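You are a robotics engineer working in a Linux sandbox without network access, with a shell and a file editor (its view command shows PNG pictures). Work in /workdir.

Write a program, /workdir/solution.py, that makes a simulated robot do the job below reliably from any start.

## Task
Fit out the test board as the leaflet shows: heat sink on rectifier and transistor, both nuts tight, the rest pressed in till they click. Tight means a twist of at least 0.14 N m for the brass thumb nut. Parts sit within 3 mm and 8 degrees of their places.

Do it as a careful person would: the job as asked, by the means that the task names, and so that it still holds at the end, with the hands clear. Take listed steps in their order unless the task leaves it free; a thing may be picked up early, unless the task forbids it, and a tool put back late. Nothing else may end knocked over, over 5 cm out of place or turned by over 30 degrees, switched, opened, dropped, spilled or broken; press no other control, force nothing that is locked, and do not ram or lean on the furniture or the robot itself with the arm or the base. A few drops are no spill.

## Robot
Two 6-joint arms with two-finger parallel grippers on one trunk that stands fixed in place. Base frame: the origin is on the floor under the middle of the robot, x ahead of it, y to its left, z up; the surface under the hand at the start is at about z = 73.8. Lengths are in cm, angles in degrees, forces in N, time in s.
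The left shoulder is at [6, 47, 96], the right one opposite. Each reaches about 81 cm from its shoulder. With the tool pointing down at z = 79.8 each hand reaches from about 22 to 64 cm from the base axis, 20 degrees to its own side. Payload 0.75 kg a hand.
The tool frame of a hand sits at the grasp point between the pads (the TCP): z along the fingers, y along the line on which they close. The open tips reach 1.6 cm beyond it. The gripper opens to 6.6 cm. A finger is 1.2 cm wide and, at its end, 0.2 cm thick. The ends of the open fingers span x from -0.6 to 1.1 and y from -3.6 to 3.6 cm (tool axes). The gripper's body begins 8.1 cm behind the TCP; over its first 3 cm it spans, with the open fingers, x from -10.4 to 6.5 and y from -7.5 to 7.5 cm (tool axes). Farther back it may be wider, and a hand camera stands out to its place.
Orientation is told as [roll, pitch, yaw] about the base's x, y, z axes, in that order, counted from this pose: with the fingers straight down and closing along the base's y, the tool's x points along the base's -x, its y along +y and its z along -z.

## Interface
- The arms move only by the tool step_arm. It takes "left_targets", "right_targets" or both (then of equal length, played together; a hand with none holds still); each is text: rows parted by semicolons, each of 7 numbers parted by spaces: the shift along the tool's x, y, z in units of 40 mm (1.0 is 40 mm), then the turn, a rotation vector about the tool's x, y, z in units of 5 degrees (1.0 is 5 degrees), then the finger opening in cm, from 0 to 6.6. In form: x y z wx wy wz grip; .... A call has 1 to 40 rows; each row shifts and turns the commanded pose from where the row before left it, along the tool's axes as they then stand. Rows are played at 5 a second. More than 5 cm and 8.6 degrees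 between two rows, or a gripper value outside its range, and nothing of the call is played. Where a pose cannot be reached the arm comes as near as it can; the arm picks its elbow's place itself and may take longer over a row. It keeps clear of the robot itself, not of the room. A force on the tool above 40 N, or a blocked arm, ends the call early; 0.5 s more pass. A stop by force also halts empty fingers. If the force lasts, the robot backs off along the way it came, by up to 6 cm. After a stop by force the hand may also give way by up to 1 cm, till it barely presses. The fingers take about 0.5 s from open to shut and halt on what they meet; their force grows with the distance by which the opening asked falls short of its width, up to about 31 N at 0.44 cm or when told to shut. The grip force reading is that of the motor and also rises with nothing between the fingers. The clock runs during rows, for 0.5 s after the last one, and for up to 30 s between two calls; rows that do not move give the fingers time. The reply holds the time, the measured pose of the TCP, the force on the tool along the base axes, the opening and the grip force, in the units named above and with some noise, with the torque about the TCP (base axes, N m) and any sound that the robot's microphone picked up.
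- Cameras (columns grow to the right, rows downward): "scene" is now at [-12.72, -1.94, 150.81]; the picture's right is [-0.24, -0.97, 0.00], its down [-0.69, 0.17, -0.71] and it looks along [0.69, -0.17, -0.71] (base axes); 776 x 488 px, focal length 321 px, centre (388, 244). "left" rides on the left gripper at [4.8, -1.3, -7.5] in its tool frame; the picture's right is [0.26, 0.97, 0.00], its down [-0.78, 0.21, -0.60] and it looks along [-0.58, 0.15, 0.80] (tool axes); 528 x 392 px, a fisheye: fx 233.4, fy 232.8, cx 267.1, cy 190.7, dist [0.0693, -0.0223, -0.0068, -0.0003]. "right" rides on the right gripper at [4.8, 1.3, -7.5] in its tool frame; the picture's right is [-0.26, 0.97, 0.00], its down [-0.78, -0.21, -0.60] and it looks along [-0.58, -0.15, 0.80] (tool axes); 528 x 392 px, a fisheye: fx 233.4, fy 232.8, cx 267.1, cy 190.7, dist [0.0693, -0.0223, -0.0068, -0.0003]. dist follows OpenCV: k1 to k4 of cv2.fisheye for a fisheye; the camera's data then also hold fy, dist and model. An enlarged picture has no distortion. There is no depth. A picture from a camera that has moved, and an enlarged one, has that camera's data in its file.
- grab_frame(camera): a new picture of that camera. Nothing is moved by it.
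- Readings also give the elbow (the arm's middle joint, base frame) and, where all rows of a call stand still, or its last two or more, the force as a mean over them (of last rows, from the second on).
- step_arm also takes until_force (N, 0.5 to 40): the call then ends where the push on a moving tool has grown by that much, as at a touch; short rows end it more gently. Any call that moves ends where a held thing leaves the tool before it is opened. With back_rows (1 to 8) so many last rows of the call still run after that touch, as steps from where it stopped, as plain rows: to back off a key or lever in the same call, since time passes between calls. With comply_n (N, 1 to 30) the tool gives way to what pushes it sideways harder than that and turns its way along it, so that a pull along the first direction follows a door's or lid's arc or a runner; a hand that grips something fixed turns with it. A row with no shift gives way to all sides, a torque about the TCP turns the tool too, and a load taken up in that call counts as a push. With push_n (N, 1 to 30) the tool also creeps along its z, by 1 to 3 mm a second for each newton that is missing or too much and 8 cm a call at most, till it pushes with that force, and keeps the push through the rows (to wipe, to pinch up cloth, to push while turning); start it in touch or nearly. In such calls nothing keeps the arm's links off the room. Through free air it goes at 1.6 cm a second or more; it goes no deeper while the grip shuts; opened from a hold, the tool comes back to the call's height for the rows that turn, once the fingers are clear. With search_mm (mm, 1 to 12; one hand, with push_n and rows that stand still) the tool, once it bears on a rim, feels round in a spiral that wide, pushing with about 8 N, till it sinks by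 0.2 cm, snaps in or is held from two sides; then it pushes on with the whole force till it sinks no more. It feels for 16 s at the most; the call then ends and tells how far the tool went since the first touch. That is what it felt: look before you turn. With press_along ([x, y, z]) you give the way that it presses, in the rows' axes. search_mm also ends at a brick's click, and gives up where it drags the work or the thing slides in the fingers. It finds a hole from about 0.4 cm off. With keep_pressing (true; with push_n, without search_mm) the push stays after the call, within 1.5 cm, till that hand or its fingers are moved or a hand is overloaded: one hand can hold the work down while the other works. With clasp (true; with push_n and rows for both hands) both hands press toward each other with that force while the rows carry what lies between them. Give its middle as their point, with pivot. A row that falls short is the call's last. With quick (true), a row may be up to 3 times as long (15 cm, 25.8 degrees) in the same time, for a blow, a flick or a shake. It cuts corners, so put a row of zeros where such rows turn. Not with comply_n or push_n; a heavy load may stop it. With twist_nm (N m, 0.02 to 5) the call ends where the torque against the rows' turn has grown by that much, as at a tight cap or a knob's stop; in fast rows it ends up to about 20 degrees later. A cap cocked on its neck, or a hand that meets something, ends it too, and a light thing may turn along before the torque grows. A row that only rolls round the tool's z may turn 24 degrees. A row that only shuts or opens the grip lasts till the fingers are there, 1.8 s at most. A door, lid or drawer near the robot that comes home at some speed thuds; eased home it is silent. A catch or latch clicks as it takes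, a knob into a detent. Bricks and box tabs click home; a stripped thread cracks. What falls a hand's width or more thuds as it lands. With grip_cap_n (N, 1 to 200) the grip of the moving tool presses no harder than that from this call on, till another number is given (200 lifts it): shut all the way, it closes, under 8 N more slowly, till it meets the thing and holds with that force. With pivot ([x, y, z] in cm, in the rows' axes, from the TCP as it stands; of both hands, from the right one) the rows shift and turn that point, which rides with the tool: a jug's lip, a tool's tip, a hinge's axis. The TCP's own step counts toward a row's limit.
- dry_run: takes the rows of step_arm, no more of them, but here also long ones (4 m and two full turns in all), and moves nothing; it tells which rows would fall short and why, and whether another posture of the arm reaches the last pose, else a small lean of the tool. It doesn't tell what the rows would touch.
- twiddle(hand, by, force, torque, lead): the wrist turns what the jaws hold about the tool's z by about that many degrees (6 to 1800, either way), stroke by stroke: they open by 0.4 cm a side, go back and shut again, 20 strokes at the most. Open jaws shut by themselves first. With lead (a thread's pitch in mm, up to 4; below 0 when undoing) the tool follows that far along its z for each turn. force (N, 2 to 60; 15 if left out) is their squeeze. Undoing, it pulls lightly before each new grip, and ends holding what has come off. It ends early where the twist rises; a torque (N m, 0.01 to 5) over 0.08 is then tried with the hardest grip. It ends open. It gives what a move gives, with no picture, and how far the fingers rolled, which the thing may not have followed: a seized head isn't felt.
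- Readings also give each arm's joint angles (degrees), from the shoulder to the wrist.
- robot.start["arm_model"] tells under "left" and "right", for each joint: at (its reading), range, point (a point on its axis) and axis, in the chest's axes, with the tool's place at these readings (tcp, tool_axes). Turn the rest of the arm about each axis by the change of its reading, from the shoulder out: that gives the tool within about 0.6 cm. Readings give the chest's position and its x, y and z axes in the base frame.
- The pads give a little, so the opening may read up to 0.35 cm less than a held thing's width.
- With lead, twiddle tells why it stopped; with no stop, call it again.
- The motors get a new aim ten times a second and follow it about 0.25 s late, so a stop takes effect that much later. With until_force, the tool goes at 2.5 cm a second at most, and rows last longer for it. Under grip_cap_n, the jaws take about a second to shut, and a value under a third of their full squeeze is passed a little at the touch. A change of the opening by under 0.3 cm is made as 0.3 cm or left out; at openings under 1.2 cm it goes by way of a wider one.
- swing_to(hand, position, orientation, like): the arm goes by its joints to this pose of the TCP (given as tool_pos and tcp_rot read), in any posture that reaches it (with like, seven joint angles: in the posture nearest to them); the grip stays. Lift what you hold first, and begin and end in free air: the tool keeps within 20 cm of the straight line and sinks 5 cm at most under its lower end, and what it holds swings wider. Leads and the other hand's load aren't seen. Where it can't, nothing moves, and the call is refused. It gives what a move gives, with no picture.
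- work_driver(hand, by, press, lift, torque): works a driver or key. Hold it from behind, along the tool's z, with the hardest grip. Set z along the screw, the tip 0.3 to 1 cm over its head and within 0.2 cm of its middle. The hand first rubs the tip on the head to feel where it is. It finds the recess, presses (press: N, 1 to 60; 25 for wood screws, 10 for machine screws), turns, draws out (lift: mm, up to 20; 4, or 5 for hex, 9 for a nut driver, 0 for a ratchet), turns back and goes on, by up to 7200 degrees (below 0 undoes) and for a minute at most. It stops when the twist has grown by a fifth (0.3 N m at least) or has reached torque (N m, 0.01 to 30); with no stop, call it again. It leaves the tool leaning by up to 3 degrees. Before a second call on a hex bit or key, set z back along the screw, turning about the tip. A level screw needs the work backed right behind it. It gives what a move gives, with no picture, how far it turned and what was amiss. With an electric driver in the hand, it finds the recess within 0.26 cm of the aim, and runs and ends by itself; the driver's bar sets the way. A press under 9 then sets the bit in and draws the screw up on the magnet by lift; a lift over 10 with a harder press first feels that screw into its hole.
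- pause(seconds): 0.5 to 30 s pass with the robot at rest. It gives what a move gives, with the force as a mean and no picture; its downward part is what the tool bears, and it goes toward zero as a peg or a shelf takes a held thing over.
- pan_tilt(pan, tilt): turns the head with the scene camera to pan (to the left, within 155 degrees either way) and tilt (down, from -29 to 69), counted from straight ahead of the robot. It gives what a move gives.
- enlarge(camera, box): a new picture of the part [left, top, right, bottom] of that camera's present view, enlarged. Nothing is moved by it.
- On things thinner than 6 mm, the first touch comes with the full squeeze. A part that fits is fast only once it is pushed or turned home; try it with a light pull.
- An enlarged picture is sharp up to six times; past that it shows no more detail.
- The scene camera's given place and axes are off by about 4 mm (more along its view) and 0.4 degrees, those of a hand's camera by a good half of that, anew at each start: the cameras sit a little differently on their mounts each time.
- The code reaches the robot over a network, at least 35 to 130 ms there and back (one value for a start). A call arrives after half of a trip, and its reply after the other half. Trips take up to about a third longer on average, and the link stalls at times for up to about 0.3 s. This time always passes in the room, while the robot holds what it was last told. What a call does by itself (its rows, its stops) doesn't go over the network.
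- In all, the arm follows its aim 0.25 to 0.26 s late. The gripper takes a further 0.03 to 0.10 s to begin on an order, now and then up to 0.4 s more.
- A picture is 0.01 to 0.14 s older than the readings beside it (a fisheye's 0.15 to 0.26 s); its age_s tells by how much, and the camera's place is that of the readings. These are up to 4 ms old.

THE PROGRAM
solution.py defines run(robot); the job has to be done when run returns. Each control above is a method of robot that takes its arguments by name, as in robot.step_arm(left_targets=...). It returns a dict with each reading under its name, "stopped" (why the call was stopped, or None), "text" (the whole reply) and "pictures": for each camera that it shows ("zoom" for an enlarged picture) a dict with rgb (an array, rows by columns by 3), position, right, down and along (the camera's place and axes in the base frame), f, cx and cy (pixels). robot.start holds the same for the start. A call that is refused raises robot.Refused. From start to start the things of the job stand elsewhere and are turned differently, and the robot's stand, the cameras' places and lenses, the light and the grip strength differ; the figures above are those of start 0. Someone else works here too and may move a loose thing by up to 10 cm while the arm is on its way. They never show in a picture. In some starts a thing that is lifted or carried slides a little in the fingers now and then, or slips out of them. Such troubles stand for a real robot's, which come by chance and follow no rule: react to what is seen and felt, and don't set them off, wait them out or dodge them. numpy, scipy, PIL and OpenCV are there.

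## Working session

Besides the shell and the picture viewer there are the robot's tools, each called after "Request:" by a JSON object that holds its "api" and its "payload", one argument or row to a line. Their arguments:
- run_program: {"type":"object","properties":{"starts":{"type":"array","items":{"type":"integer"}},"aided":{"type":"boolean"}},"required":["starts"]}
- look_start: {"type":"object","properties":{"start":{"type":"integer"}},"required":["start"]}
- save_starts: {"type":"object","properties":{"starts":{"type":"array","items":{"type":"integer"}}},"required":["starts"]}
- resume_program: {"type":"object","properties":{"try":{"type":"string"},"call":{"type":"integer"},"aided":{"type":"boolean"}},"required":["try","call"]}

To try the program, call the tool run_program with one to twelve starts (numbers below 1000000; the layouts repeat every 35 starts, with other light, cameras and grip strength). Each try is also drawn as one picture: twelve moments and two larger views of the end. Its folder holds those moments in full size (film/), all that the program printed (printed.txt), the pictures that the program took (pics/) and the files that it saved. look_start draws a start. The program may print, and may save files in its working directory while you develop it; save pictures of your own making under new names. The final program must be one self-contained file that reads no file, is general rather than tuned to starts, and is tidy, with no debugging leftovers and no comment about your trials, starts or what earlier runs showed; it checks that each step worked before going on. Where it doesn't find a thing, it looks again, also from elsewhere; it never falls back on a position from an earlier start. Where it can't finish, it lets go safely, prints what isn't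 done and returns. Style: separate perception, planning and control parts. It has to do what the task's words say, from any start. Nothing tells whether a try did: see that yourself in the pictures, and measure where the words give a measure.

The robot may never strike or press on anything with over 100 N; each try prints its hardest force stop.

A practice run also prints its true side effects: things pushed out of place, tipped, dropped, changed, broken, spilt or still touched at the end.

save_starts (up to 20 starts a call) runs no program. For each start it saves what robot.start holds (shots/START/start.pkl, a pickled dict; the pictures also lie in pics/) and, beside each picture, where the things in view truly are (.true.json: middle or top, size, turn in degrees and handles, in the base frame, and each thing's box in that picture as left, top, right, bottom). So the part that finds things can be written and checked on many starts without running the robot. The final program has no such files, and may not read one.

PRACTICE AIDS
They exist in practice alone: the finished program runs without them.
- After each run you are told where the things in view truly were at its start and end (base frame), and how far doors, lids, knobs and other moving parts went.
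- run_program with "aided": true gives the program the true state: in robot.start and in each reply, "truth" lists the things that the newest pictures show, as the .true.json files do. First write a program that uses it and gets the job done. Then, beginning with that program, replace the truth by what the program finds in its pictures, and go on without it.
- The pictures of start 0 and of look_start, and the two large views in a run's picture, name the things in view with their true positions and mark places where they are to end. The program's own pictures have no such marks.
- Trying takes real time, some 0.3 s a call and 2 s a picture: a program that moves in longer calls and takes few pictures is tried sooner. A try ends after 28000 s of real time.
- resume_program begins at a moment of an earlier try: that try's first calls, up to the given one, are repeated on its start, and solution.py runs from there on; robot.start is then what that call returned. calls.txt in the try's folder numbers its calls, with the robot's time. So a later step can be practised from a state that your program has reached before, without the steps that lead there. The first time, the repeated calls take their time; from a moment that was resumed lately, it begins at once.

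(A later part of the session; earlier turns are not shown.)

View /workdir/pics/m.png

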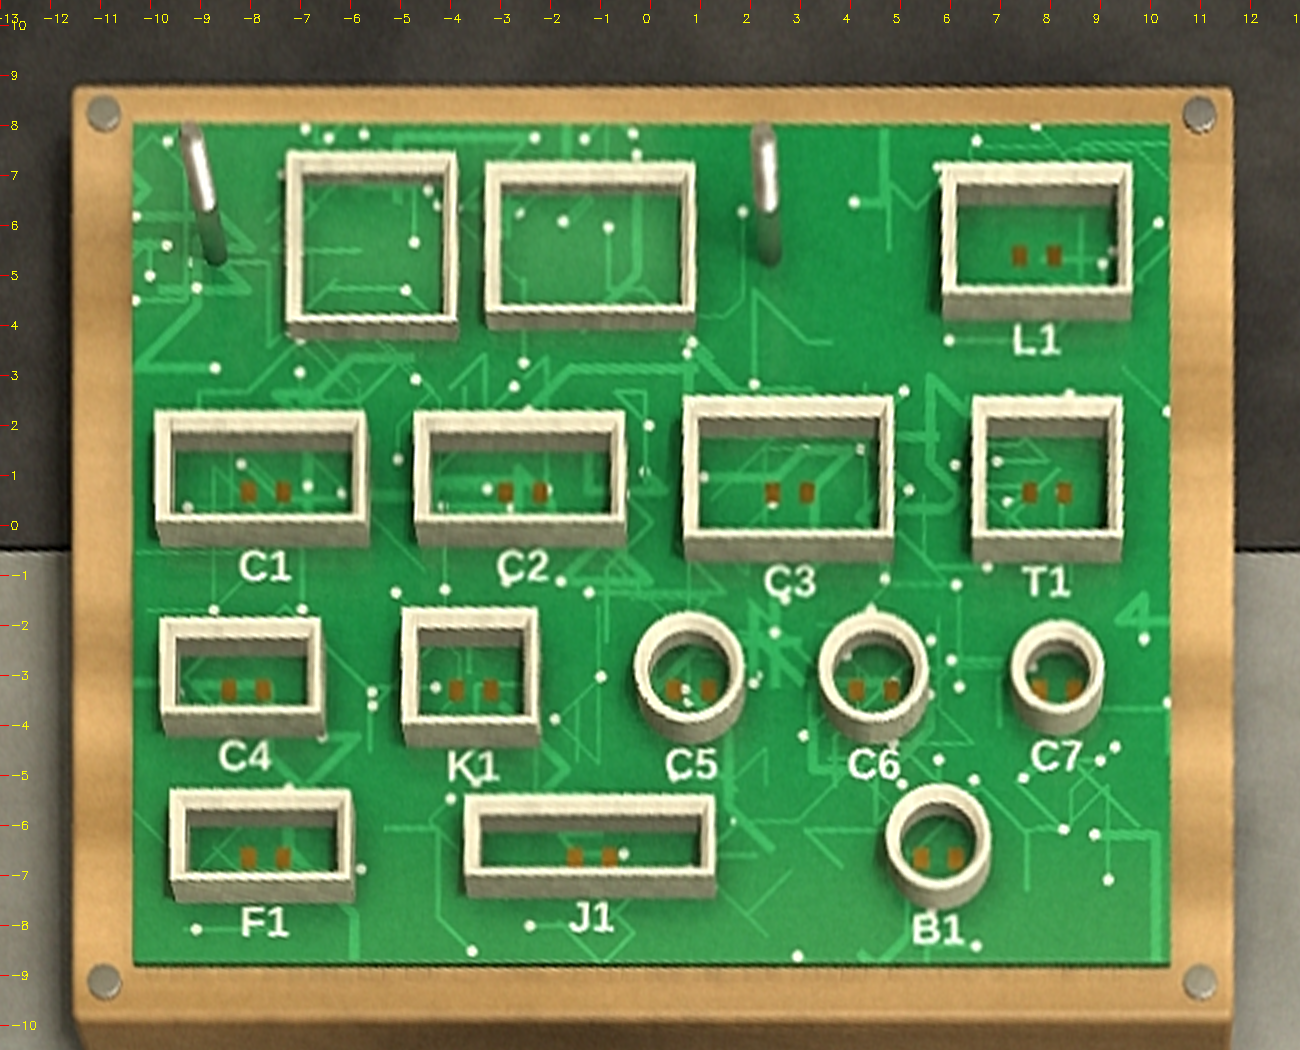

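```bash
mkdir -p /workdir/src; cd /workdir; cat > src/a_geom.py <<'EOF'
"""Fits out the test board: finds the parts, plans grasps and regrasps, and builds it step by step.

Lengths are in cm and angles in degrees unless a name says otherwise; poses are 4x4 matrices.
"""
import itertools
import math

import cv2
import numpy as np
from scipy.spatial import ConvexHull
from scipy.spatial.transform import Rotation

# =============================================================================================
# Geometry
# =============================================================================================

UP = np.array([0.0, 0.0, 1.0])


def turn(axis, angle):
    """Rotation matrix about 'x', 'y' or 'z'."""
    c, s = math.cos(math.radians(angle)), math.sin(math.radians(angle))
    if axis == "x":
        return np.array([[1, 0, 0], [0, c, -s], [0, s, c]])
    if axis == "y":
        return np.array([[c, 0, s], [0, 1, 0], [-s, 0, c]])
    return np.array([[c, -s, 0], [s, c, 0], [0, 0, 1]])


def pose(rot=None, at=(0.0, 0.0, 0.0)):
    out = np.eye(4)
    if rot is not None:
        out[:3, :3] = rot
    out[:3, 3] = at
    return out


def inverse(T):
    return pose(T[:3, :3].T, -T[:3, :3].T @ T[:3, 3])


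def apply(T, points):
    return np.asarray(points, float) @ T[:3, :3].T + T[:3, 3]


def shifted(T, by):
    return pose(T[:3, :3], T[:3, 3] + by)


def from_rotvec(vec):
    return Rotation.from_rotvec(vec, degrees=True).as_matrix()


def to_rotvec(rot):
    return Rotation.from_matrix(rot).as_rotvec(degrees=True)


def nudged(T, step):
    """T shifted by step[:3] and turned about its own origin by step[3:], both in outer axes."""
    return pose(from_rotvec(step[3:]) @ T[:3, :3], T[:3, 3] + step[:3])


def difference(goal, T):
    """The step with which nudged(T, step) equals goal."""
    return np.r_[goal[:3, 3] - T[:3, 3], to_rotvec(goal[:3, :3] @ T[:3, :3].T)]


def norm(v):
    return float(np.linalg.norm(v))


def unit(v):
    v = np.asarray(v, float)
    return v / np.maximum(np.linalg.norm(v, axis=-1, keepdims=True), 1e-9)


def angle_between(a, b):
    return math.degrees(math.acos(np.clip(unit(a) @ unit(b), -1, 1)))


def wrapped(angle):
    return (angle + 180.0) % 360.0 - 180.0

EOF
cat > src/e_kin.py <<'EOF'

# =============================================================================================
# Planning: arm kinematics
# =============================================================================================

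HANDS = ("left", "right")
TOOL_DOWN = np.diag([-1.0, 1.0, -1.0])


def tool_pose(position, roll_pitch_yaw):
    return pose(Rotation.from_euler("xyz", roll_pitch_yaw, degrees=True).as_matrix() @ TOOL_DOWN, position)


class Chain:
    """One arm: waist, shoulder, elbow, forearm roll, wrist pitch and wrist roll."""

    def __init__(self, model, chest):
        points = np.array(model["point"])
        self.shoulder = points[1] + chest
        self.sense = model["axis"][0][2]
        self.upper = norm(points[3] - points[1])
        self.fore = norm(points[5] - points[3])
        self.hand = norm(np.array(model["tcp"]) - points[5])
        elbow = points[3] - points[1]
        azimuth = math.radians(self.sense * model["at"][0])
        outward = elbow[0] * math.cos(azimuth) + elbow[1] * math.sin(azimuth)
        self.crank = math.degrees(math.atan2(outward, elbow[2])) - model["at"][1]
        self.low, self.high = np.delete(np.array(model["range"], float), 2, axis=0).T
        self.low[2] = self.crank + 2.0

    def frames(self, q):
        """Tool pose, and a point and the axis of each joint."""
        s = self.sense
        waist = turn("z", s * q[0])
        elbow = self.shoulder + self.upper * (waist @ turn("y", q[1] + self.crank))[:, 2]
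        fore = waist @ turn("y", q[1] + q[2])
        wrist = elbow + self.fore * fore[:, 2]
        rolled = fore @ turn("z", s * q[3])
        rot = rolled @ turn("y", q[4]) @ turn("z", s * q[5])
        points = np.array([self.shoulder, self.shoulder, elbow, wrist, wrist, wrist])
        axes = np.array([s * UP, waist[:, 1], waist[:, 1], s * fore[:, 2], rolled[:, 1], s * rot[:, 2]])
        return pose(rot, wrist + self.hand * rot[:, 2]), points, axes

    def forward(self, q):
        return self.frames(q)[0]

    def jacobian(self, q, point=None):
        """Shift (cm) of a point on the tool and turn (degrees) per degree of each joint."""
        T, points, axes = self.frames(q)
        point = T[:3, 3] if point is None else point
        return np.vstack([np.radians(np.cross(axes, point - points)).T, axes.T])

    def solutions(self, T):
        """Both wrist postures for a tool pose, whatever the joint limits; none if it is too far."""
        reach = T[:3, 3] - self.hand * T[:3, 2] - self.shoulder
        flat, far = math.hypot(reach[0], reach[1]), norm(reach)
        bend = (far ** 2 - self.upper ** 2 - self.fore ** 2) / (2 * self.upper * self.fore)
        if abs(bend) >= 1:
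            return []
        bend = math.acos(bend)
        upper = math.atan2(flat, reach[2]) - math.atan2(self.fore * math.sin(bend),
                                                        self.upper + self.fore * math.cos(bend))
        azimuth = math.degrees(math.atan2(reach[1], reach[0]))
        q1, q2 = math.degrees(upper) - self.crank, math.degrees(bend) + self.crank
        W = (turn("z", azimuth) @ turn("y", q1 + q2)).T @ T[:3, :3]
        pitch = math.degrees(math.acos(np.clip(W[2, 2], -1, 1)))
        first = math.degrees(math.atan2(W[1, 2], W[0, 2]))
        last = math.degrees(math.atan2(W[2, 1], -W[2, 0]))
        s = self.sense
        return [np.array([s * azimuth, q1, q2, s * first, pitch, s * last]),
                np.array([s * azimuth, q1, q2, wrapped(s * first + 180), -pitch, wrapped(s * last + 180)])]

    def room(self, q):
        """Degrees from the nearest joint limit."""
        return float(min((q - self.low).min(), (self.high - q).min()))

    def solve(self, T, near=None, room=0.0):
        """Joint angles within the limits, nearest to a given posture; None if there are none."""
        good = [q for q in self.solutions(T) if self.room(q) >= room]
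        if not good:
            return None
        return good[0] if near is None else min(good, key=lambda q: np.abs(q - near).sum())

EOF
cat > dev/devarm.py <<'EOF'
import pickle
class Dev:
    def __init__(s,robot):
        s.r=robot; s.last=robot.start; s.log=[]
        s.ch={h:Chain(robot.start['arm_model'][h],np.array([0,0,96.])) for h in HANDS}
        s.qc={h:s.q(h) for h in HANDS}; s.grip={h:6.6 for h in HANDS}
    def T(s,h): return tool_pose(s.last[h+'_tool_pos'],s.last[h+'_tcp_rot'])
    def q(s,h): return np.delete(np.array(s.last[h+'_joint angles'],float),2)
    def rec(s,tag,r):
        if 'left_tool_pos' in r: s.last=r
        s.log.append((tag,dict(r),{h:v.copy() for h,v in s.qc.items()})); return r
    def swing(s,h,q):
        T=s.ch[h].forward(q)
        r=s.r.swing_to(hand=h,position=[float(v) for v in T[:3,3]],orientation=[float(v) for v in Rotation.from_matrix(T[:3,:3]@TOOL_DOWN).as_euler('xyz',degrees=True)],like=[float(v) for v in np.insert(q,2,0)])
        s.qc[h]=q; s.rec('swing '+h,r); s.show(h); return r
    def rows(s,h,Ts,still=2,show=True,**kw):
        rows=[]; A=s.ch[h].forward(s.qc[h])
        for B in Ts:
            D=inverse(A)@B; rows.append(list(D[:3,3]/4)+list(to_rotvec(D[:3,:3])/5)+[s.grip[h]]); A=B
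        rows+=[[0]*6+[s.grip[h]]]*still
        for i in range(0,len(rows),40):
            r=s.r.step_arm(**{h+'_targets':';'.join(' '.join('%.5f'%v for v in q) for q in rows[i:i+40])},**kw)
        return r
    def jmove(s,h,q,grip=None,step=3.,astep=7.,still=2,show=True,**kw):
        if grip is not None: s.grip[h]=grip
        q0=s.qc[h]; ch=s.ch[h]
        for n in range(1,200):
            Ts=[ch.forward(q0+(q-q0)*i/n) for i in range(n+1)]
            ds=np.array([difference(b,a) for a,b in zip(Ts,Ts[1:])])
            if np.linalg.norm(ds[:,:3],axis=1).max()<step and np.linalg.norm(ds[:,3:],axis=1).max()<astep and np.abs(q-q0).max()/n<10: break
        r=s.rows(h,Ts[1:],still,**kw); s.qc[h]=q.copy(); s.rec('move '+h,r)
        if show: s.show(h)
        return r
    def lmove(s,h,T,grip=None,step=2.,astep=5.,still=2,show=True,**kw):
        if grip is not None: s.grip[h]=grip
        A=s.ch[h].forward(s.qc[h]); d=difference(T,A); n=max(1,int(np.ceil(max(norm(d[:3])/step,norm(d[3:])/astep))))
        r=s.rows(h,[nudged(A,d*(i+1)/n) for i in range(n)],still,**kw); s.qc[h]=s.ch[h].solve(T,s.qc[h],-50); s.rec('move '+h,r)
        if show: s.show(h)
        return r
    def show(s,h):
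        r=s.last; T=s.T(h)
        ex=[l for l in r['text'].split('\n') if not l.startswith(('left_','right_','clock','chest','head','left joints','right joints'))]
        print(h[0],r['clock'],T[:3,3].round(2),'dq',(s.q(h)-s.qc[h]).round(1),'q',s.qc[h].round(0),'F',r.get(h+'_mean force',r[h+'_ft_force']),'w',r[h+'_width'],r[h+'_grasp_force'],r['stopped'] or '',ex or '')
    def grab(s,c): return s.rec('grab '+c,s.r.grab_frame(camera=c))
    def zoom(s,c,box): return s.rec('zoom '+c,s.r.enlarge(camera=c,box=[int(b) for b in box]))
    def save(s): pickle.dump(s.log,open('log.pkl','wb'))
def proj(c,P):
    d=np.array(P)-c['position']; z=d@c['along']
    return c['cx']+c['f']*(d@c['right'])/z, c['cy']+c['f']*(d@c['down'])/z
np.set_printoptions(suppress=True,linewidth=200)
EOF
cat > dev/e1.py <<'EOF'
def run(robot):
    d=Dev(robot); sc=robot.start['pictures']['scene']
    hs=[t for t in robot.start['truth'] if 'heat' in t['name']][0]['centre']
    bc={0:(53.4,4.8),5:(43.4,-.2),7:(43.4,14.8),11:(48.4,9.8),12:(48.4,-.2)}[int(os.getcwd().split('start')[-1])]
    park={h:d.ch[h].solve(pose(TOOL_DOWN,[30,44*(1 if h=='left' else -1),106])) for h in HANDS}
    for h in HANDS:
        print(h,(d.ch[h].forward(d.q(h))-d.T(h))[:3,3].round(2), d.ch[h].crank,d.ch[h].upper,d.ch[h].fore,d.ch[h].hand)
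        d.swing(h,park[h])
    u,v=proj(sc,[*bc,75.5]); d.zoom('scene',[u-64,v-40,u+64,v+40])
    rng=np.random.default_rng(1)
    for h in HANDS:
        n=0
        while n<14:
            R=turn('z',rng.uniform(-180,180))@turn('y',rng.uniform(-40,40))@TOOL_DOWN
            p=np.array([bc[0]+rng.uniform(-9,3),bc[1]+rng.uniform(-9,9),rng.uniform(86,92)])
            q=d.ch[h].solve(pose(R,p),room=6)
            if q is None or q[4]<15 or abs(q[3])>100: continue
            cam=p+R@[4.8,0,-7.5]; look=unit(R@[-.58,0,.8])
            if angle_between(look,np.array([*bc,75.5])-cam)>30: continue
            if p[0]-R[0,0]*11-R[0,2]*11>bc[0]+9: continue
            n+=1
            d.jmove(h,q,still=3); d.grab(h)
            if n%2: d.zoom(h,[140,20,400,220])
        d.jmove(h,park[h])
    d.save()
EOF
(cat src/a_geom.py src/e_kin.py; echo "import os"; cat dev/devarm.py dev/e1.py) > solution.py
```

```text
(no output)
```

Request:
{"api": "run_program", "payload": {
  "starts": [0,12,5],
  "aided": true
}}

```text
start 0: the program ran to its end; ended at 159 s after 76 calls; force stops 0; side effects: none; picture: runs/006_start0/film.png
truly, at the start (base frame, cm): bridge rectifier middle [44.8, -14.9, 74.4], turned 29.0 degrees; power transistor middle [54.3, 32.8, 74.4], turned -159.0 degrees; long heat sink middle [40.2, 7.7, 75.0], turned -81.0 degrees; choke coil middle [53.7, -29.8, 74.7], turned -70.0 degrees; black box capacitor middle [35.3, -25.6, 74.6], turned -30.0 degrees; black box capacitor middle [39.4, 25.9, 74.6], turned 79.0 degrees; grey box capacitor middle [34.1, -6.9, 74.9], turned -103.0 degrees; small transformer middle [50.1, -11.3, 75.1], turned 130.0 degrees; yellow box capacitor middle [38.9, 20.2, 74.4], turned -89.0 degrees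; plug-in relay middle [36.8, -13.6, 74.8], turned -180.0 degrees; blue can capacitor middle [44.4, 21.4, 74.6], turned 177.0 degrees; blue can capacitor middle [43.4, -27.0, 74.6], turned 176.0 degrees; purple can capacitor middle [48.6, 22.2, 74.4], turned 43.0 degrees; fuse carrier middle [37.7, -33.3, 74.3], turned 17.0 degrees; control card middle [46.1, -34.1, 74.0], turned 10.0 degrees; round buzzer middle [44.9, -23.2, 74.5], turned -141.0 degrees
truly, at the end (base frame, cm): bridge rectifier middle [44.8, -14.9, 74.4], turned 29.0 degrees; power transistor middle [54.3, 32.8, 74.4], turned -159.0 degrees; long heat sink middle [40.2, 7.7, 75.0], turned -81.0 degrees; choke coil middle [53.7, -29.8, 74.7], turned -70.0 degrees; black box capacitor middle [35.3, -25.6, 74.6], turned -30.0 degrees; black box capacitor middle [39.4, 25.9, 74.6], turned 79.0 degrees; grey box capacitor middle [34.1, -6.9, 74.9], turned -103.0 degrees; small transformer middle [50.1, -11.3, 75.1], turned 130.0 degrees; yellow box capacitor middle [38.9, 20.2, 74.4], turned -89.0 degrees; plug-in relay middle [36.8, -13.6, 74.8], turned -180.0 degrees; blue can capacitor middle [44.4, 21.4, 74.6], turned 177.0 degrees; blue can capacitor middle [43.4, -27.0, 74.6], turned 176.0 degrees; purple can capacitor middle [48.6, 22.2, 74.4], turned 43.0 degrees; fuse carrier middle [37.7, -33.3, 74.3], turned 17.0 degrees; control card middle [46.1, -34.1, 74.0], turned 10.0 degrees; round buzzer middle [44.9, -23.2, 74.5], turned -141.0 degrees
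dq [-0.1  2.3 -0.2  0.2  0.5  0.2] q [  51.   45.   58.  -25.   47. -136.] F [7.96, -9.67, -1.79] w 6.6 0.1  
l 69.0 [48.59  5.47 85.91] dq [ 0.3  0.7  0.5  0.1  0.3 -0.3] q [ 49.  48.  53. -17.  68.  59.] F [-3.17, 3.15, 0.73] w 6.6 0.0  
l 73.2 [49.48 10.38 87.25] dq [ 0.2  2.3  0.6 -0.   0.1  0.2] q [ 38.  47.  48.   4.  80. -43.] F [1.37, -1.72, -2.89] w 6.6 0.1  
l 77.7 [ 30.1   43.73 105.84] dq [ 0.6  0.9 -0.4  0.   0.5 -0.2] q [  7. -22. 112.  -0.  90.   7.] F [4.05, -0.49, 2.05] w 6.6 0.1  
r 83.2 [46.71 -1.54 85.17] dq [-0.1  0.7  0.8 -0.   0.2  0.3] q [48. 54. 42.  0. 73. -1.] F [-8.84, -9.59, -0.16] w 6.6 0.1  
r 89.9 [54.79 -1.56 88.87] dq [ 0.3  2.3  0.3  0.2  0.2 -0.7] q [ 40.  46.  54.  14.  45. 156.] F [9.16, 8.23, -1.43] w 6.6 0.1  
r 101.4 [47.29  1.19 88.13] dq [-0.3  0.2  1.8 -0.  -0.5  0.6] q [  54.   56.   34.  -14.   74. -138.] F [-6.24, -9.23, -0.55] w 6.6 0.1  
r 103.6 [50.24 -3.22 86.96] dq [ 0.2  1.9  0.8  0.5 -0.5 -0.5] q [  53.   50.   49.  -30.   66. -114.] F [8.26, 11.27, -1.4] w 6.6 0.0  
r 105.8 [46.71 -4.55 88.54] dq [-0.3  0.1  2.2  0.1 -0.8 -0.1] q [ 54.  52.  41. -23.  83. -99.] F [-7.08, -10.62, -0.47] w 6.6 0.1  
r 109.5 [47.14 -4.14 88.81] dq [ 0.3  2.4  0.1 -0.5  0.3 -0.4] q [ 41.  46.  49.  17.  74. -57.] F [8.58, 7.76, -0.81] w 6.6 0.0  
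r 114.8 [49.46  3.93 89.27] dq [-0.4  1.   0.4  0.4 -0.1  0.1] q [  53.   47.   54.  -13.   44. -158.] F [2.57, 3.35, 1.65] w 6.6 0.2  
r 121.8 [44.69  5.92 84.82] dq [-0.4  0.6  1.1  0.3  0.  -0.8] q [ 59.  54.  46. -19.  55.  39.] F [-4.3, -8.34, 1.0] w 6.6 0.1  
r 128.7 [45.77  8.91 88.38] dq [ 0.3  0.7  1.  -0.  -0.   0.4] q [  56.   57.   34.   -9.   57. -163.] F [-7.65, -10.95, -0.06] w 6.6 0.0  
r 135.6 [45.52 -0.48 85.5 ] dq [ 0.3  2.1  0.   0.3  0.3 -0.9] q [ 52.  41.  66. -12.  48.  26.] F [6.8, 9.01, -1.54] w 6.6 0.0  
r 142.2 [51.64 -1.56 85.88] dq [ 0.4  0.8  0.7 -0.1  0.   0.4] q [  47.   57.   35.   -7.   69. -159.] F [-10.38, -10.27, -0.32] w 6.6 0.1  
r 145.3 [45.15 -2.57 83.93] dq [-0.2  2.1  0.3  0.5 -0.1 -0.5] q [ 60.  55.  47. -38.  77. -88.] F [6.53, 10.56, -2.32] w 6.6 0.1  
r 151.5 [44.74 -3.6  89.04] dq [ 0.3  2.1  0.5 -0.   0.2 -0.4] q [ 52.  46.  47. -12.  79.  57.] F [3.35, 5.17, -2.16] w 6.6 0.0  
r 153.7 [50.26 -4.44 85.53] dq [ 0.2  0.7  0.9 -0.1  0.5  0.4] q [45. 58. 33. -5. 79. 26.] F [-10.21, -9.59, -0.17] w 6.6 0.1  
r 158.9 [ 30.14 -43.91 105.64] dq [ 0.2  0.8  0.1  0.  -0.1 -0.2] q [  7. -22. 112.   0.  90.   7.] F [4.0, 1.39, 2.4] w 6.6 0.0

start 12: the program ran to its end; ended at 182 s after 77 calls; force stops 0; side effects: none; picture: runs/006_start12/film.png
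truly, at the start (base frame, cm): bridge rectifier middle [41.0, -14.9, 74.4], turned -172.0 degrees; power transistor middle [36.7, 22.9, 74.4], turned -176.0 degrees; long heat sink middle [35.8, 0.9, 75.0], turned -96.0 degrees; choke coil middle [30.0, -19.1, 74.7], turned 130.0 degrees; black box capacitor middle [46.1, -17.3, 74.6], turned 75.0 degrees; black box capacitor middle [34.7, 12.2, 74.6], turned 34.0 degrees; grey box capacitor middle [36.2, -39.1, 74.8], turned -62.0 degrees; small transformer middle [50.6, -27.2, 75.1], turned -9.0 degrees; yellow box capacitor middle [42.9, 24.3, 74.4], turned 131.0 degrees; plug-in relay middle [51.1, -37.4, 74.5], turned -105.0 degrees; blue can capacitor middle [51.7, 27.5, 74.3], turned -61.0 degrees; blue can capacitor middle [28.7, -14.6, 74.6], turned -37.0 degrees; purple can capacitor middle [43.8, 18.7, 74.4], turned 45.0 degrees; fuse carrier middle [45.5, -37.8, 74.4], turned 145.0 degrees; control card middle [37.0, -27.9, 74.2], turned -178.0 degrees; round buzzer middle [38.0, -23.6, 74.5], turned -42.0 degrees
truly, at the end (base frame, cm): bridge rectifier middle [41.0, -14.9, 74.4], turned -172.0 degrees; power transistor middle [36.7, 22.9, 74.4], turned -176.0 degrees; long heat sink middle [35.8, 0.9, 75.0], turned -96.0 degrees; choke coil middle [30.0, -19.1, 74.7], turned 130.0 degrees; black box capacitor middle [46.1, -17.3, 74.6], turned 75.0 degrees; black box capacitor middle [34.7, 12.2, 74.6], turned 34.0 degrees; grey box capacitor middle [36.2, -39.1, 74.8], turned -62.0 degrees; small transformer middle [50.6, -27.2, 75.1], turned -9.0 degrees; yellow box capacitor middle [42.9, 24.3, 74.4], turned 131.0 degrees; plug-in relay middle [51.1, -37.4, 74.5], turned -105.0 degrees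; blue can capacitor middle [51.7, 27.5, 74.3], turned -61.0 degrees; blue can capacitor middle [28.7, -14.6, 74.6], turned -37.0 degrees; purple can capacitor middle [43.8, 18.7, 74.4], turned 45.0 degrees; fuse carrier middle [45.5, -37.8, 74.4], turned 145.0 degrees; control card middle [37.0, -27.9, 74.2], turned -178.0 degrees; round buzzer middle [38.0, -23.6, 74.5], turned -42.0 degrees
 
l 63.5 [47.14 -3.72 87.65] dq [-0.2  2.3 -0.2  0.2  0.4  0.2] q [  58.   48.   52.  -28.   53. -129.] F [5.95, -8.86, -1.34] w 6.6 0.0  
l 70.9 [43.6   0.39 85.79] dq [ 0.3  0.9  0.5  0.3 -0.2 -0.5] q [ 56.  51.  47. -17.  73.  65.] F [-1.74, 1.98, 0.82] w 6.6 0.0  
l 75.1 [44.67  5.27 87.53] dq [ 0.2  2.5 -0.2 -0.   0.3  0.3] q [ 46.  45.  51.   4.  79. -35.] F [7.66, -8.82, -0.82] w 6.6 0.0  
l 80.1 [ 30.03  43.89 105.66] dq [ 0.3  0.7  0.1  0.   0.2 -0.4] q [  7. -22. 112.  -0.  90.   7.] F [4.32, -0.46, 2.43] w 6.6 0.1  
r 85.8 [40.34 -2.69 87.73] dq [-0.   0.9  0.   0.5  0.6 -0.2] q [ 63.  51.  48. -32.  86. -79.] F [-5.61, -10.7, -0.08] w 6.6 0.0  
r 93.4 [41.53  0.76 89.45] dq [ 0.3  0.9  0.3 -0.6  0.3 -0.1] q [43. 58. 31. 31. 90. 93.] F [-10.56, -10.13, -1.12] w 6.6 0.0  
r 101.7 [51.18 -8.87 88.69] dq [-0.2  2.   0.4  0.3 -0.   0.6] q [ 52.  44.  58. -38.  69. -97.] F [7.69, 9.72, -1.64] w 6.6 0.0  
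r 106.9 [41.58 -6.24 84.39] dq [ 0.2  2.2  0.  -0.1  0.  -0.5] q [49. 36. 75.  0. 58. -0.] F [6.72, 7.84, -1.72] w 6.6 0.1  
r 111.7 [41.49 -3.12 87.17] dq [ 0.3  0.6  0.9 -0.2  0.  -0.3] q [ 46.  46.  53.  15.  77. 102.] F [-7.13, -7.55, -0.28] w 6.6 0.0  
r 116.1 [39.88 -7.81 87.14] dq [-0.4  2.2 -0.   0.1  0.1  0.3] q [49. 38. 66.  0. 77. 17.] F [6.14, 7.25, -1.66] w 6.6 0.1  
r 121.5 [45.3  -1.34 88.31] dq [ 0.3  0.7  0.8 -0.1  0.2 -0.4] q [ 48.  57.  30.   4.  86. 149.] F [-8.99, -9.83, -0.73] w 6.6 0.0  
r 129.5 [44.96 -7.58 86.91] dq [ 0.2  2.2  0.2 -0.3 -0.   0. ] q [ 37.  41.  62.  23.  72. -82.] F [9.11, 7.61, -1.27] w 6.6 0.0  
r 136.4 [40.91 -1.15 86.88] dq [-0.4  0.6  1.3  0.1 -0.3 -0.9] q [ 48.  44.  57.  16.  69. 120.] F [-6.35, -7.42, -0.13] w 6.6 0.0  
r 143.3 [47.9  -2.65 86.54] dq [ 0.1  0.7  0.9 -0.1 -0.2 -0.2] q [ 42.  60.  28.  13.  86. -64.] F [1.03, 1.01, 1.14] w 6.6 0.1  
r 151.2 [48.52 -3.56 85.62] dq [ 0.1  2.   0.4  0.1  0.2 -0.7] q [ 42.  42.  64.  14.  51. 149.] F [7.3, 7.04, -1.83] w 6.6 0.0  
r 162.7 [42.19  4.63 88.52] dq [-0.3  0.4  1.4  0.3 -0.2 -0.1] q [  61.   52.   43.  -19.   68. -131.] F [-6.33, -11.58, -0.73] w 6.6 0.1  
r 174.4 [50.01 -6.63 89.59] dq [ 0.1  2.   0.3  0.2 -0.  -0.7] q [ 39.  31.  81.  20.  33. 150.] F [7.34, 5.94, -1.45] w 6.6 0.0  
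r 177.4 [49.66 -9.09 85.02] dq [ 0.1  0.3  1.2 -0.2 -0.   0.2] q [ 32.  44.  67.  33.  59. 101.] F [-8.44, -4.55, 0.92] w 6.6 0.1  
r 182.0 [ 30.41 -44.12 105.7 ] dq [-0.5  1.3 -0.5  0.2  0.1 -0.8] q [  7. -22. 112.   0.  90.   7.] F [4.08, 1.08, 2.02] w 6.6 0.0

start 5: the program ran to its end; ended at 150 s after 76 calls; force stops 0; side effects: none; picture: runs/006_start5/film.png
truly, at the start (base frame, cm): bridge rectifier middle [24.1, -13.5, 74.4], turned -30.0 degrees; power transistor middle [36.0, 14.8, 74.4], turned -96.0 degrees; long heat sink middle [27.9, -2.0, 75.0], turned 48.0 degrees; choke coil middle [30.3, -31.6, 74.7], turned 165.0 degrees; black box capacitor middle [31.0, -23.7, 74.6], turned -122.0 degrees; black box capacitor middle [29.1, 24.7, 74.6], turned 100.0 degrees; grey box capacitor middle [24.6, -33.2, 74.9], turned 129.0 degrees; small transformer middle [33.4, -44.5, 74.8], turned -2.0 degrees; yellow box capacitor middle [41.1, 15.4, 74.4], turned 78.0 degrees; plug-in relay middle [43.6, -19.1, 74.8], turned -103.0 degrees; blue can capacitor middle [36.5, 25.0, 74.6], turned -171.0 degrees; blue can capacitor middle [46.0, -36.8, 74.4], turned 48.0 degrees; purple can capacitor middle [31.8, 17.6, 74.4], turned -34.0 degrees; fuse carrier middle [28.4, -43.8, 74.1], turned -121.0 degrees; control card middle [31.2, -11.3, 74.2], turned 32.0 degrees; round buzzer middle [36.0, -38.7, 74.4], turned -15.0 degrees
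truly, at the end (base frame, cm): bridge rectifier middle [24.1, -13.5, 74.4], turned -30.0 degrees; power transistor middle [36.0, 14.8, 74.4], turned -96.0 degrees; long heat sink middle [27.9, -2.0, 75.0], turned 48.0 degrees; choke coil middle [30.3, -31.6, 74.7], turned 165.0 degrees; black box capacitor middle [31.0, -23.7, 74.6], turned -122.0 degrees; black box capacitor middle [29.1, 24.7, 74.6], turned 100.0 degrees; grey box capacitor middle [24.6, -33.2, 74.9], turned 129.0 degrees; small transformer middle [33.4, -44.5, 74.8], turned -2.0 degrees; yellow box capacitor middle [41.1, 15.4, 74.4], turned 78.0 degrees; plug-in relay middle [43.6, -19.1, 74.8], turned -103.0 degrees; blue can capacitor middle [36.5, 25.0, 74.6], turned -171.0 degrees; blue can capacitor middle [46.0, -36.8, 74.4], turned 48.0 degrees; purple can capacitor middle [31.8, 17.6, 74.4], turned -34.0 degrees; fuse carrier middle [28.4, -43.8, 74.1], turned -121.0 degrees; control card middle [31.2, -11.3, 74.2], turned 32.0 degrees; round buzzer middle [36.0, -38.7, 74.4], turned -15.0 degrees
4.  11.  55. -38.] F [4.39, -4.7, -1.99] w 6.6 0.2  
l 60.4 [44.74  2.93 89.02] dq [ 0.4  0.6  0.9  0.  -0.  -0.5] q [ 45.  37.  67.  11.  55. 151.] F [-6.84, 6.48, -0.21] w 6.6 0.1  
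l 65.3 [41.75  0.29 85.06] dq [-0.3  0.7  0.7  0.4  0.2  0.1] q [55. 52. 46. -8. 76. 51.] F [-7.08, 10.07, -0.35] w 6.6 0.0  
l 67.3 [38.82  8.74 86.5 ] dq [ 0.1  2.1  0.1 -0.2 -0.4  0.2] q [47. 42. 61.  7. 86. 37.] F [7.22, -8.15, -1.4] w 6.6 0.1  
l 72.0 [ 30.07  43.87 105.54] dq [0.2 1.  0.1 0.1 0.1 0.1] q [  7. -22. 112.  -0.  90.   7.] F [3.96, -1.34, 1.69] w 6.6 0.0  
r 76.7 [39.76 -4.91 86.82] dq [-0.3  0.4  0.9 -0.2  0.3 -0.4] q [ 43.  36.  75.  26.  60. 104.] F [-5.38, -5.17, 0.65] w 6.6 0.2  
r 85.3 [42.05 -4.59 89.28] dq [-0.1  0.7  0.6  0.3  0.1  0.4] q [ 62.  41.  66. -39.  72. -87.] F [-2.97, -6.11, 0.3] w 6.6 0.1  
r 95.5 [42.64  6.33 85.34] dq [ 0.3  0.4  0.7 -0.3 -0.2 -0.5] q [ 50.  45.  66.  28.  35. 136.] F [-0.48, -0.13, 2.0] w 6.6 0.0  
r 100.4 [38.84 -0.38 84.34] dq [-0.2  2.1  0.8  0.2 -0.1  0.2] q [ 60.  43.  62. -17.  65.  62.] F [-0.12, -0.27, -2.79] w 6.6 0.1  
r 103.4 [36.58 -7.51 87.38] dq [ 0.   0.7  0.9 -0.3 -0.3 -0. ] q [ 47.  60.  30.  13. 116.  28.] F [-9.13, -9.18, 0.13] w 6.6 0.0  
r 108.9 [35.52 -2.84 86.59] dq [-0.2  2.3 -0.   0.3  0.1  0.2] q [ 68.  45.  59. -32.  84. -73.] F [3.94, 8.77, -1.85] w 6.6 0.0  
r 116.2 [36.41  0.46 88.3 ] dq [ 0.2  2.   0.8 -0.5  0.2 -0.1] q [47. 45. 55. 31. 78. 90.] F [-0.13, 0.76, -2.6] w 6.6 0.1  
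r 118.7 [36.17 -1.96 88.26] dq [-0.3  1.   0.  -0.   0.3  0.4] q [ 48.  61.  27.  26. 107.  62.] F [-6.2, -6.95, 0.46] w 6.6 0.1  
r 120.7 [40.44 -2.19 87.78] dq [-0.4  2.4  0.   0.3  0.2 -0.7] q [50. 53. 36.  8. 94. 73.] F [10.15, 11.44, -0.14] w 6.6 0.1  
r 127.8 [46.32 -8.81 88.84] dq [-0.3  2.4 -0.4  0.4  0.4  0.1] q [ 56.  38.  70. -40.  67. -90.] F [5.41, 7.1, -1.99] w 6.6 0.1  
r 132.7 [36.55 -6.36 84.57] dq [ 0.2  2.   0.2 -0.1  0.2 -0.3] q [53. 30. 85. -1. 53.  5.] F [3.67, 5.13, -2.63] w 6.6 0.0  
r 138.3 [40.15  4.45 86.9 ] dq [-0.3  0.6  1.   0.  -0.2 -0.3] q [ 54.  51.  46.  10.  68. 148.] F [-6.49, -9.62, -0.03] w 6.6 0.1  
r 140.8 [36.59 -3.14 86.15] dq [ 0.2  2.2  0.3 -0.1 -0.1  0.2] q [ 50.  38.  68.  15.  70. 104.] F [6.13, 8.0, -1.81] w 6.6 0.0  
r 144.8 [34.75 -7.83 87.38] dq [-0.3  1.8  0.5  0.2 -0.1  0.1] q [54. 31. 77.  0. 72. 22.] F [5.39, 7.06, -1.13] w 6.6 0.0  
r 149.5 [ 30.13 -43.82 105.57] dq [0.3 1.  0.  0.  0.1 0.4] q [  7. -22. 112.   0.  90.   7.] F [3.89, 0.9, 1.69] w 6.6 0.1
```

```bash
cd /workdir; ls runs; cut -c1-200 runs/*_start12/printed.txt | head -24
```

```text
002_start1
003_start0
004_start0
005_start0
006_start0
006_start12
006_start5
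left [0.01 0.04 0.02] 11.23702534098305 30.58305903600881 30.000689992065187 19.97531977215884
l 1.6 [ 30.06  43.88 105.66] dq [0.3 0.8 0.  0.  0.2 0.5] q [  7. -22. 112.  -0.  90.   7.] F [4.4, -2.1, 2.2] w 6.6 0.1  
right [-0.    0.01 -0.01] 11.232213797491525 30.591054247933332 29.99810994046125 19.975960552624244
r 3.4 [ 30.24 -43.92 105.65] dq [ 0.4  0.9 -0.1 -0.3 -0.2  0.3] q [  7. -22. 112.   0.  90.   7.] F [3.6, 1.5, 2.1] w 6.6 0.0  
l 8.4 [41.39  5.91 85.93] dq [-0.3  0.6  1.2  0.  -0.  -0.7] q [42. 40. 69. 24. 66. 99.] F [-6.32, 5.92, 0.57] w 6.6 0.0  
l 16.8 [49.53  7.08 87.6 ] dq [-0.3  0.6  1.1  0.5 -0.1  0.5] q [ 52.  53.  43. -28.  81. -95.] F [-7.74, 10.65, -0.63] w 6.6 0.1  
l 21.1 [46.68  5.44 89.47] dq [ 0.3  2.   0.6 -0.3 -0.1 -0.4] q [ 41.  37.  65.  16.  61. -43.] F [8.5, -7.83, -0.95] w 6.6 0.1  
l 25.8 [50.29  6.16 90.07] dq [-0.3  0.3  1.7  0.1 -0.4  0.4] q [  47.   55.   31.  -11.   86. -125.] F [-9.32, 10.38, -1.75] w 6.6 0.0  
l 28.3 [41.12 -2.28 86.55] dq [ 0.   1.9 -1.1  0.1  1.  -0.7] q [ 63.  63.  23. -26.  91. -96.] F [-5.56, 10.76, 0.23] w 6.6 0.1  
l 33.1 [41.34  8.93 85.53] dq [ 0.2  2.1 -0.  -0.1  0.2 -0.2] q [ 47.  42.  62.  -1.  80. -10.] F [5.22, -5.65, -1.54] w 6.6 0.1  
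l 37.5 [45.7   5.12 88.04] dq [-0.2  0.9  0.3  0.4  0.3  0.5] q [ 59.  49.  53. -38.  78. -86.] F [-6.15, 10.32, 0.17] w 6.6 0.1  
l 40.9 [44.37  8.37 89.13] dq [ 0.1  2.5  0.5 -0.   0.4 -0.5] q [ 46.  45.  47.  -3.  89. -65.] F [0.03, -0.28, -3.07] w 6.6 0.0  
l 43.5 [40.58  4.53 87.82] dq [-0.2  2.3 -0.3 -0.2  0.5 -0.5] q [ 47.  34.  73.  12.  60. -42.] F [7.02, -7.01, -1.08] w 6.6 0.1  
l 50.8 [49.79  3.03 88.79] dq [ 0.2  0.6  1.   0.1  0.1 -0.8] q [ 42.  46.  51.  12.  63. 149.] F [-8.77, 7.63, -0.22] w 6.6 0.1  
l 55.8 [43.98  8.94 87.46] dq [-0.4  1.2 -0.1  0.3  0.6  0.5] q [43. 52. 42.  6. 96. 35.] F [-10.14, 9.43, -0.69] w 6.6 0.1  
l 63.5 [47.14 -3.72 87.65] dq [-0.2  2.3 -0.2  0.2  0.4  0.2] q [  58.   48.   52.  -28.   53. -129.] F [5.95, -8.86, -1.34] w 6.6 0.0  
l 70.9 [43.6   0.39 85.79] dq [ 0.3  0.9  0.5  0.3 -0.2 -0.5] q [ 56.  51.  47. -17.  73.  65.] F [-1.74, 1.98, 0.82] w 6.6 0.0  
l 75.1 [44.67  5.27 87.53] dq [ 0.2  2.5 -0.2 -0.   0.3  0.3] q [ 46.  45.  51.   4.  79. -35.] F [7.66, -8.82, -0.82] w 6.6 0.0  
l 80.1 [ 30.03  43.89 105.66] dq [ 0.3  0.7  0.1  0.   0.2 -0.4] q [  7. -22. 112.  -0.  90.   7.] F [4.32, -0.46, 2.43] w 6.6 0.1  
r 85.8 [40.34 -2.69 87.73] dq [-0.   0.9  0.   0.5  0.6 -0.2] q [ 63.  51.  48. -32.  86. -79.] F [-5.61, -10.7, -0.08] w 6.6 0.0  
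r 93.4 [41.53  0.76 89.45] dq [ 0.3  0.9  0.3 -0.6  0.3 -0.1] q [43. 58. 31. 31. 90. 93.] F [-10.56, -10.13, -1.12] w 6.6 0.0  
r 101.7 [51.18 -8.87 88.69] dq [-0.2  2.   0.4  0.3 -0.   0.6] q [ 52.  44.  58. -38.  69. -97.] F [7.69, 9.72, -1.64] w 6.6 0.0  
r 106.9 [41.58 -6.24 84.39] dq [ 0.2  2.2  0.  -0.1  0.  -0.5] q [49. 36. 75.  0. 58. -0.] F [6.72, 7.84, -1.72] w 6.6 0.1  
r 111.7 [41.49 -3.12 87.17] dq [ 0.3  0.6  0.9 -0.2  0.  -0.3] q [ 46.  46.  53.  15.  77. 102.] F [-7.13, -7.55, -0.28] w 6.6 0.0  
```

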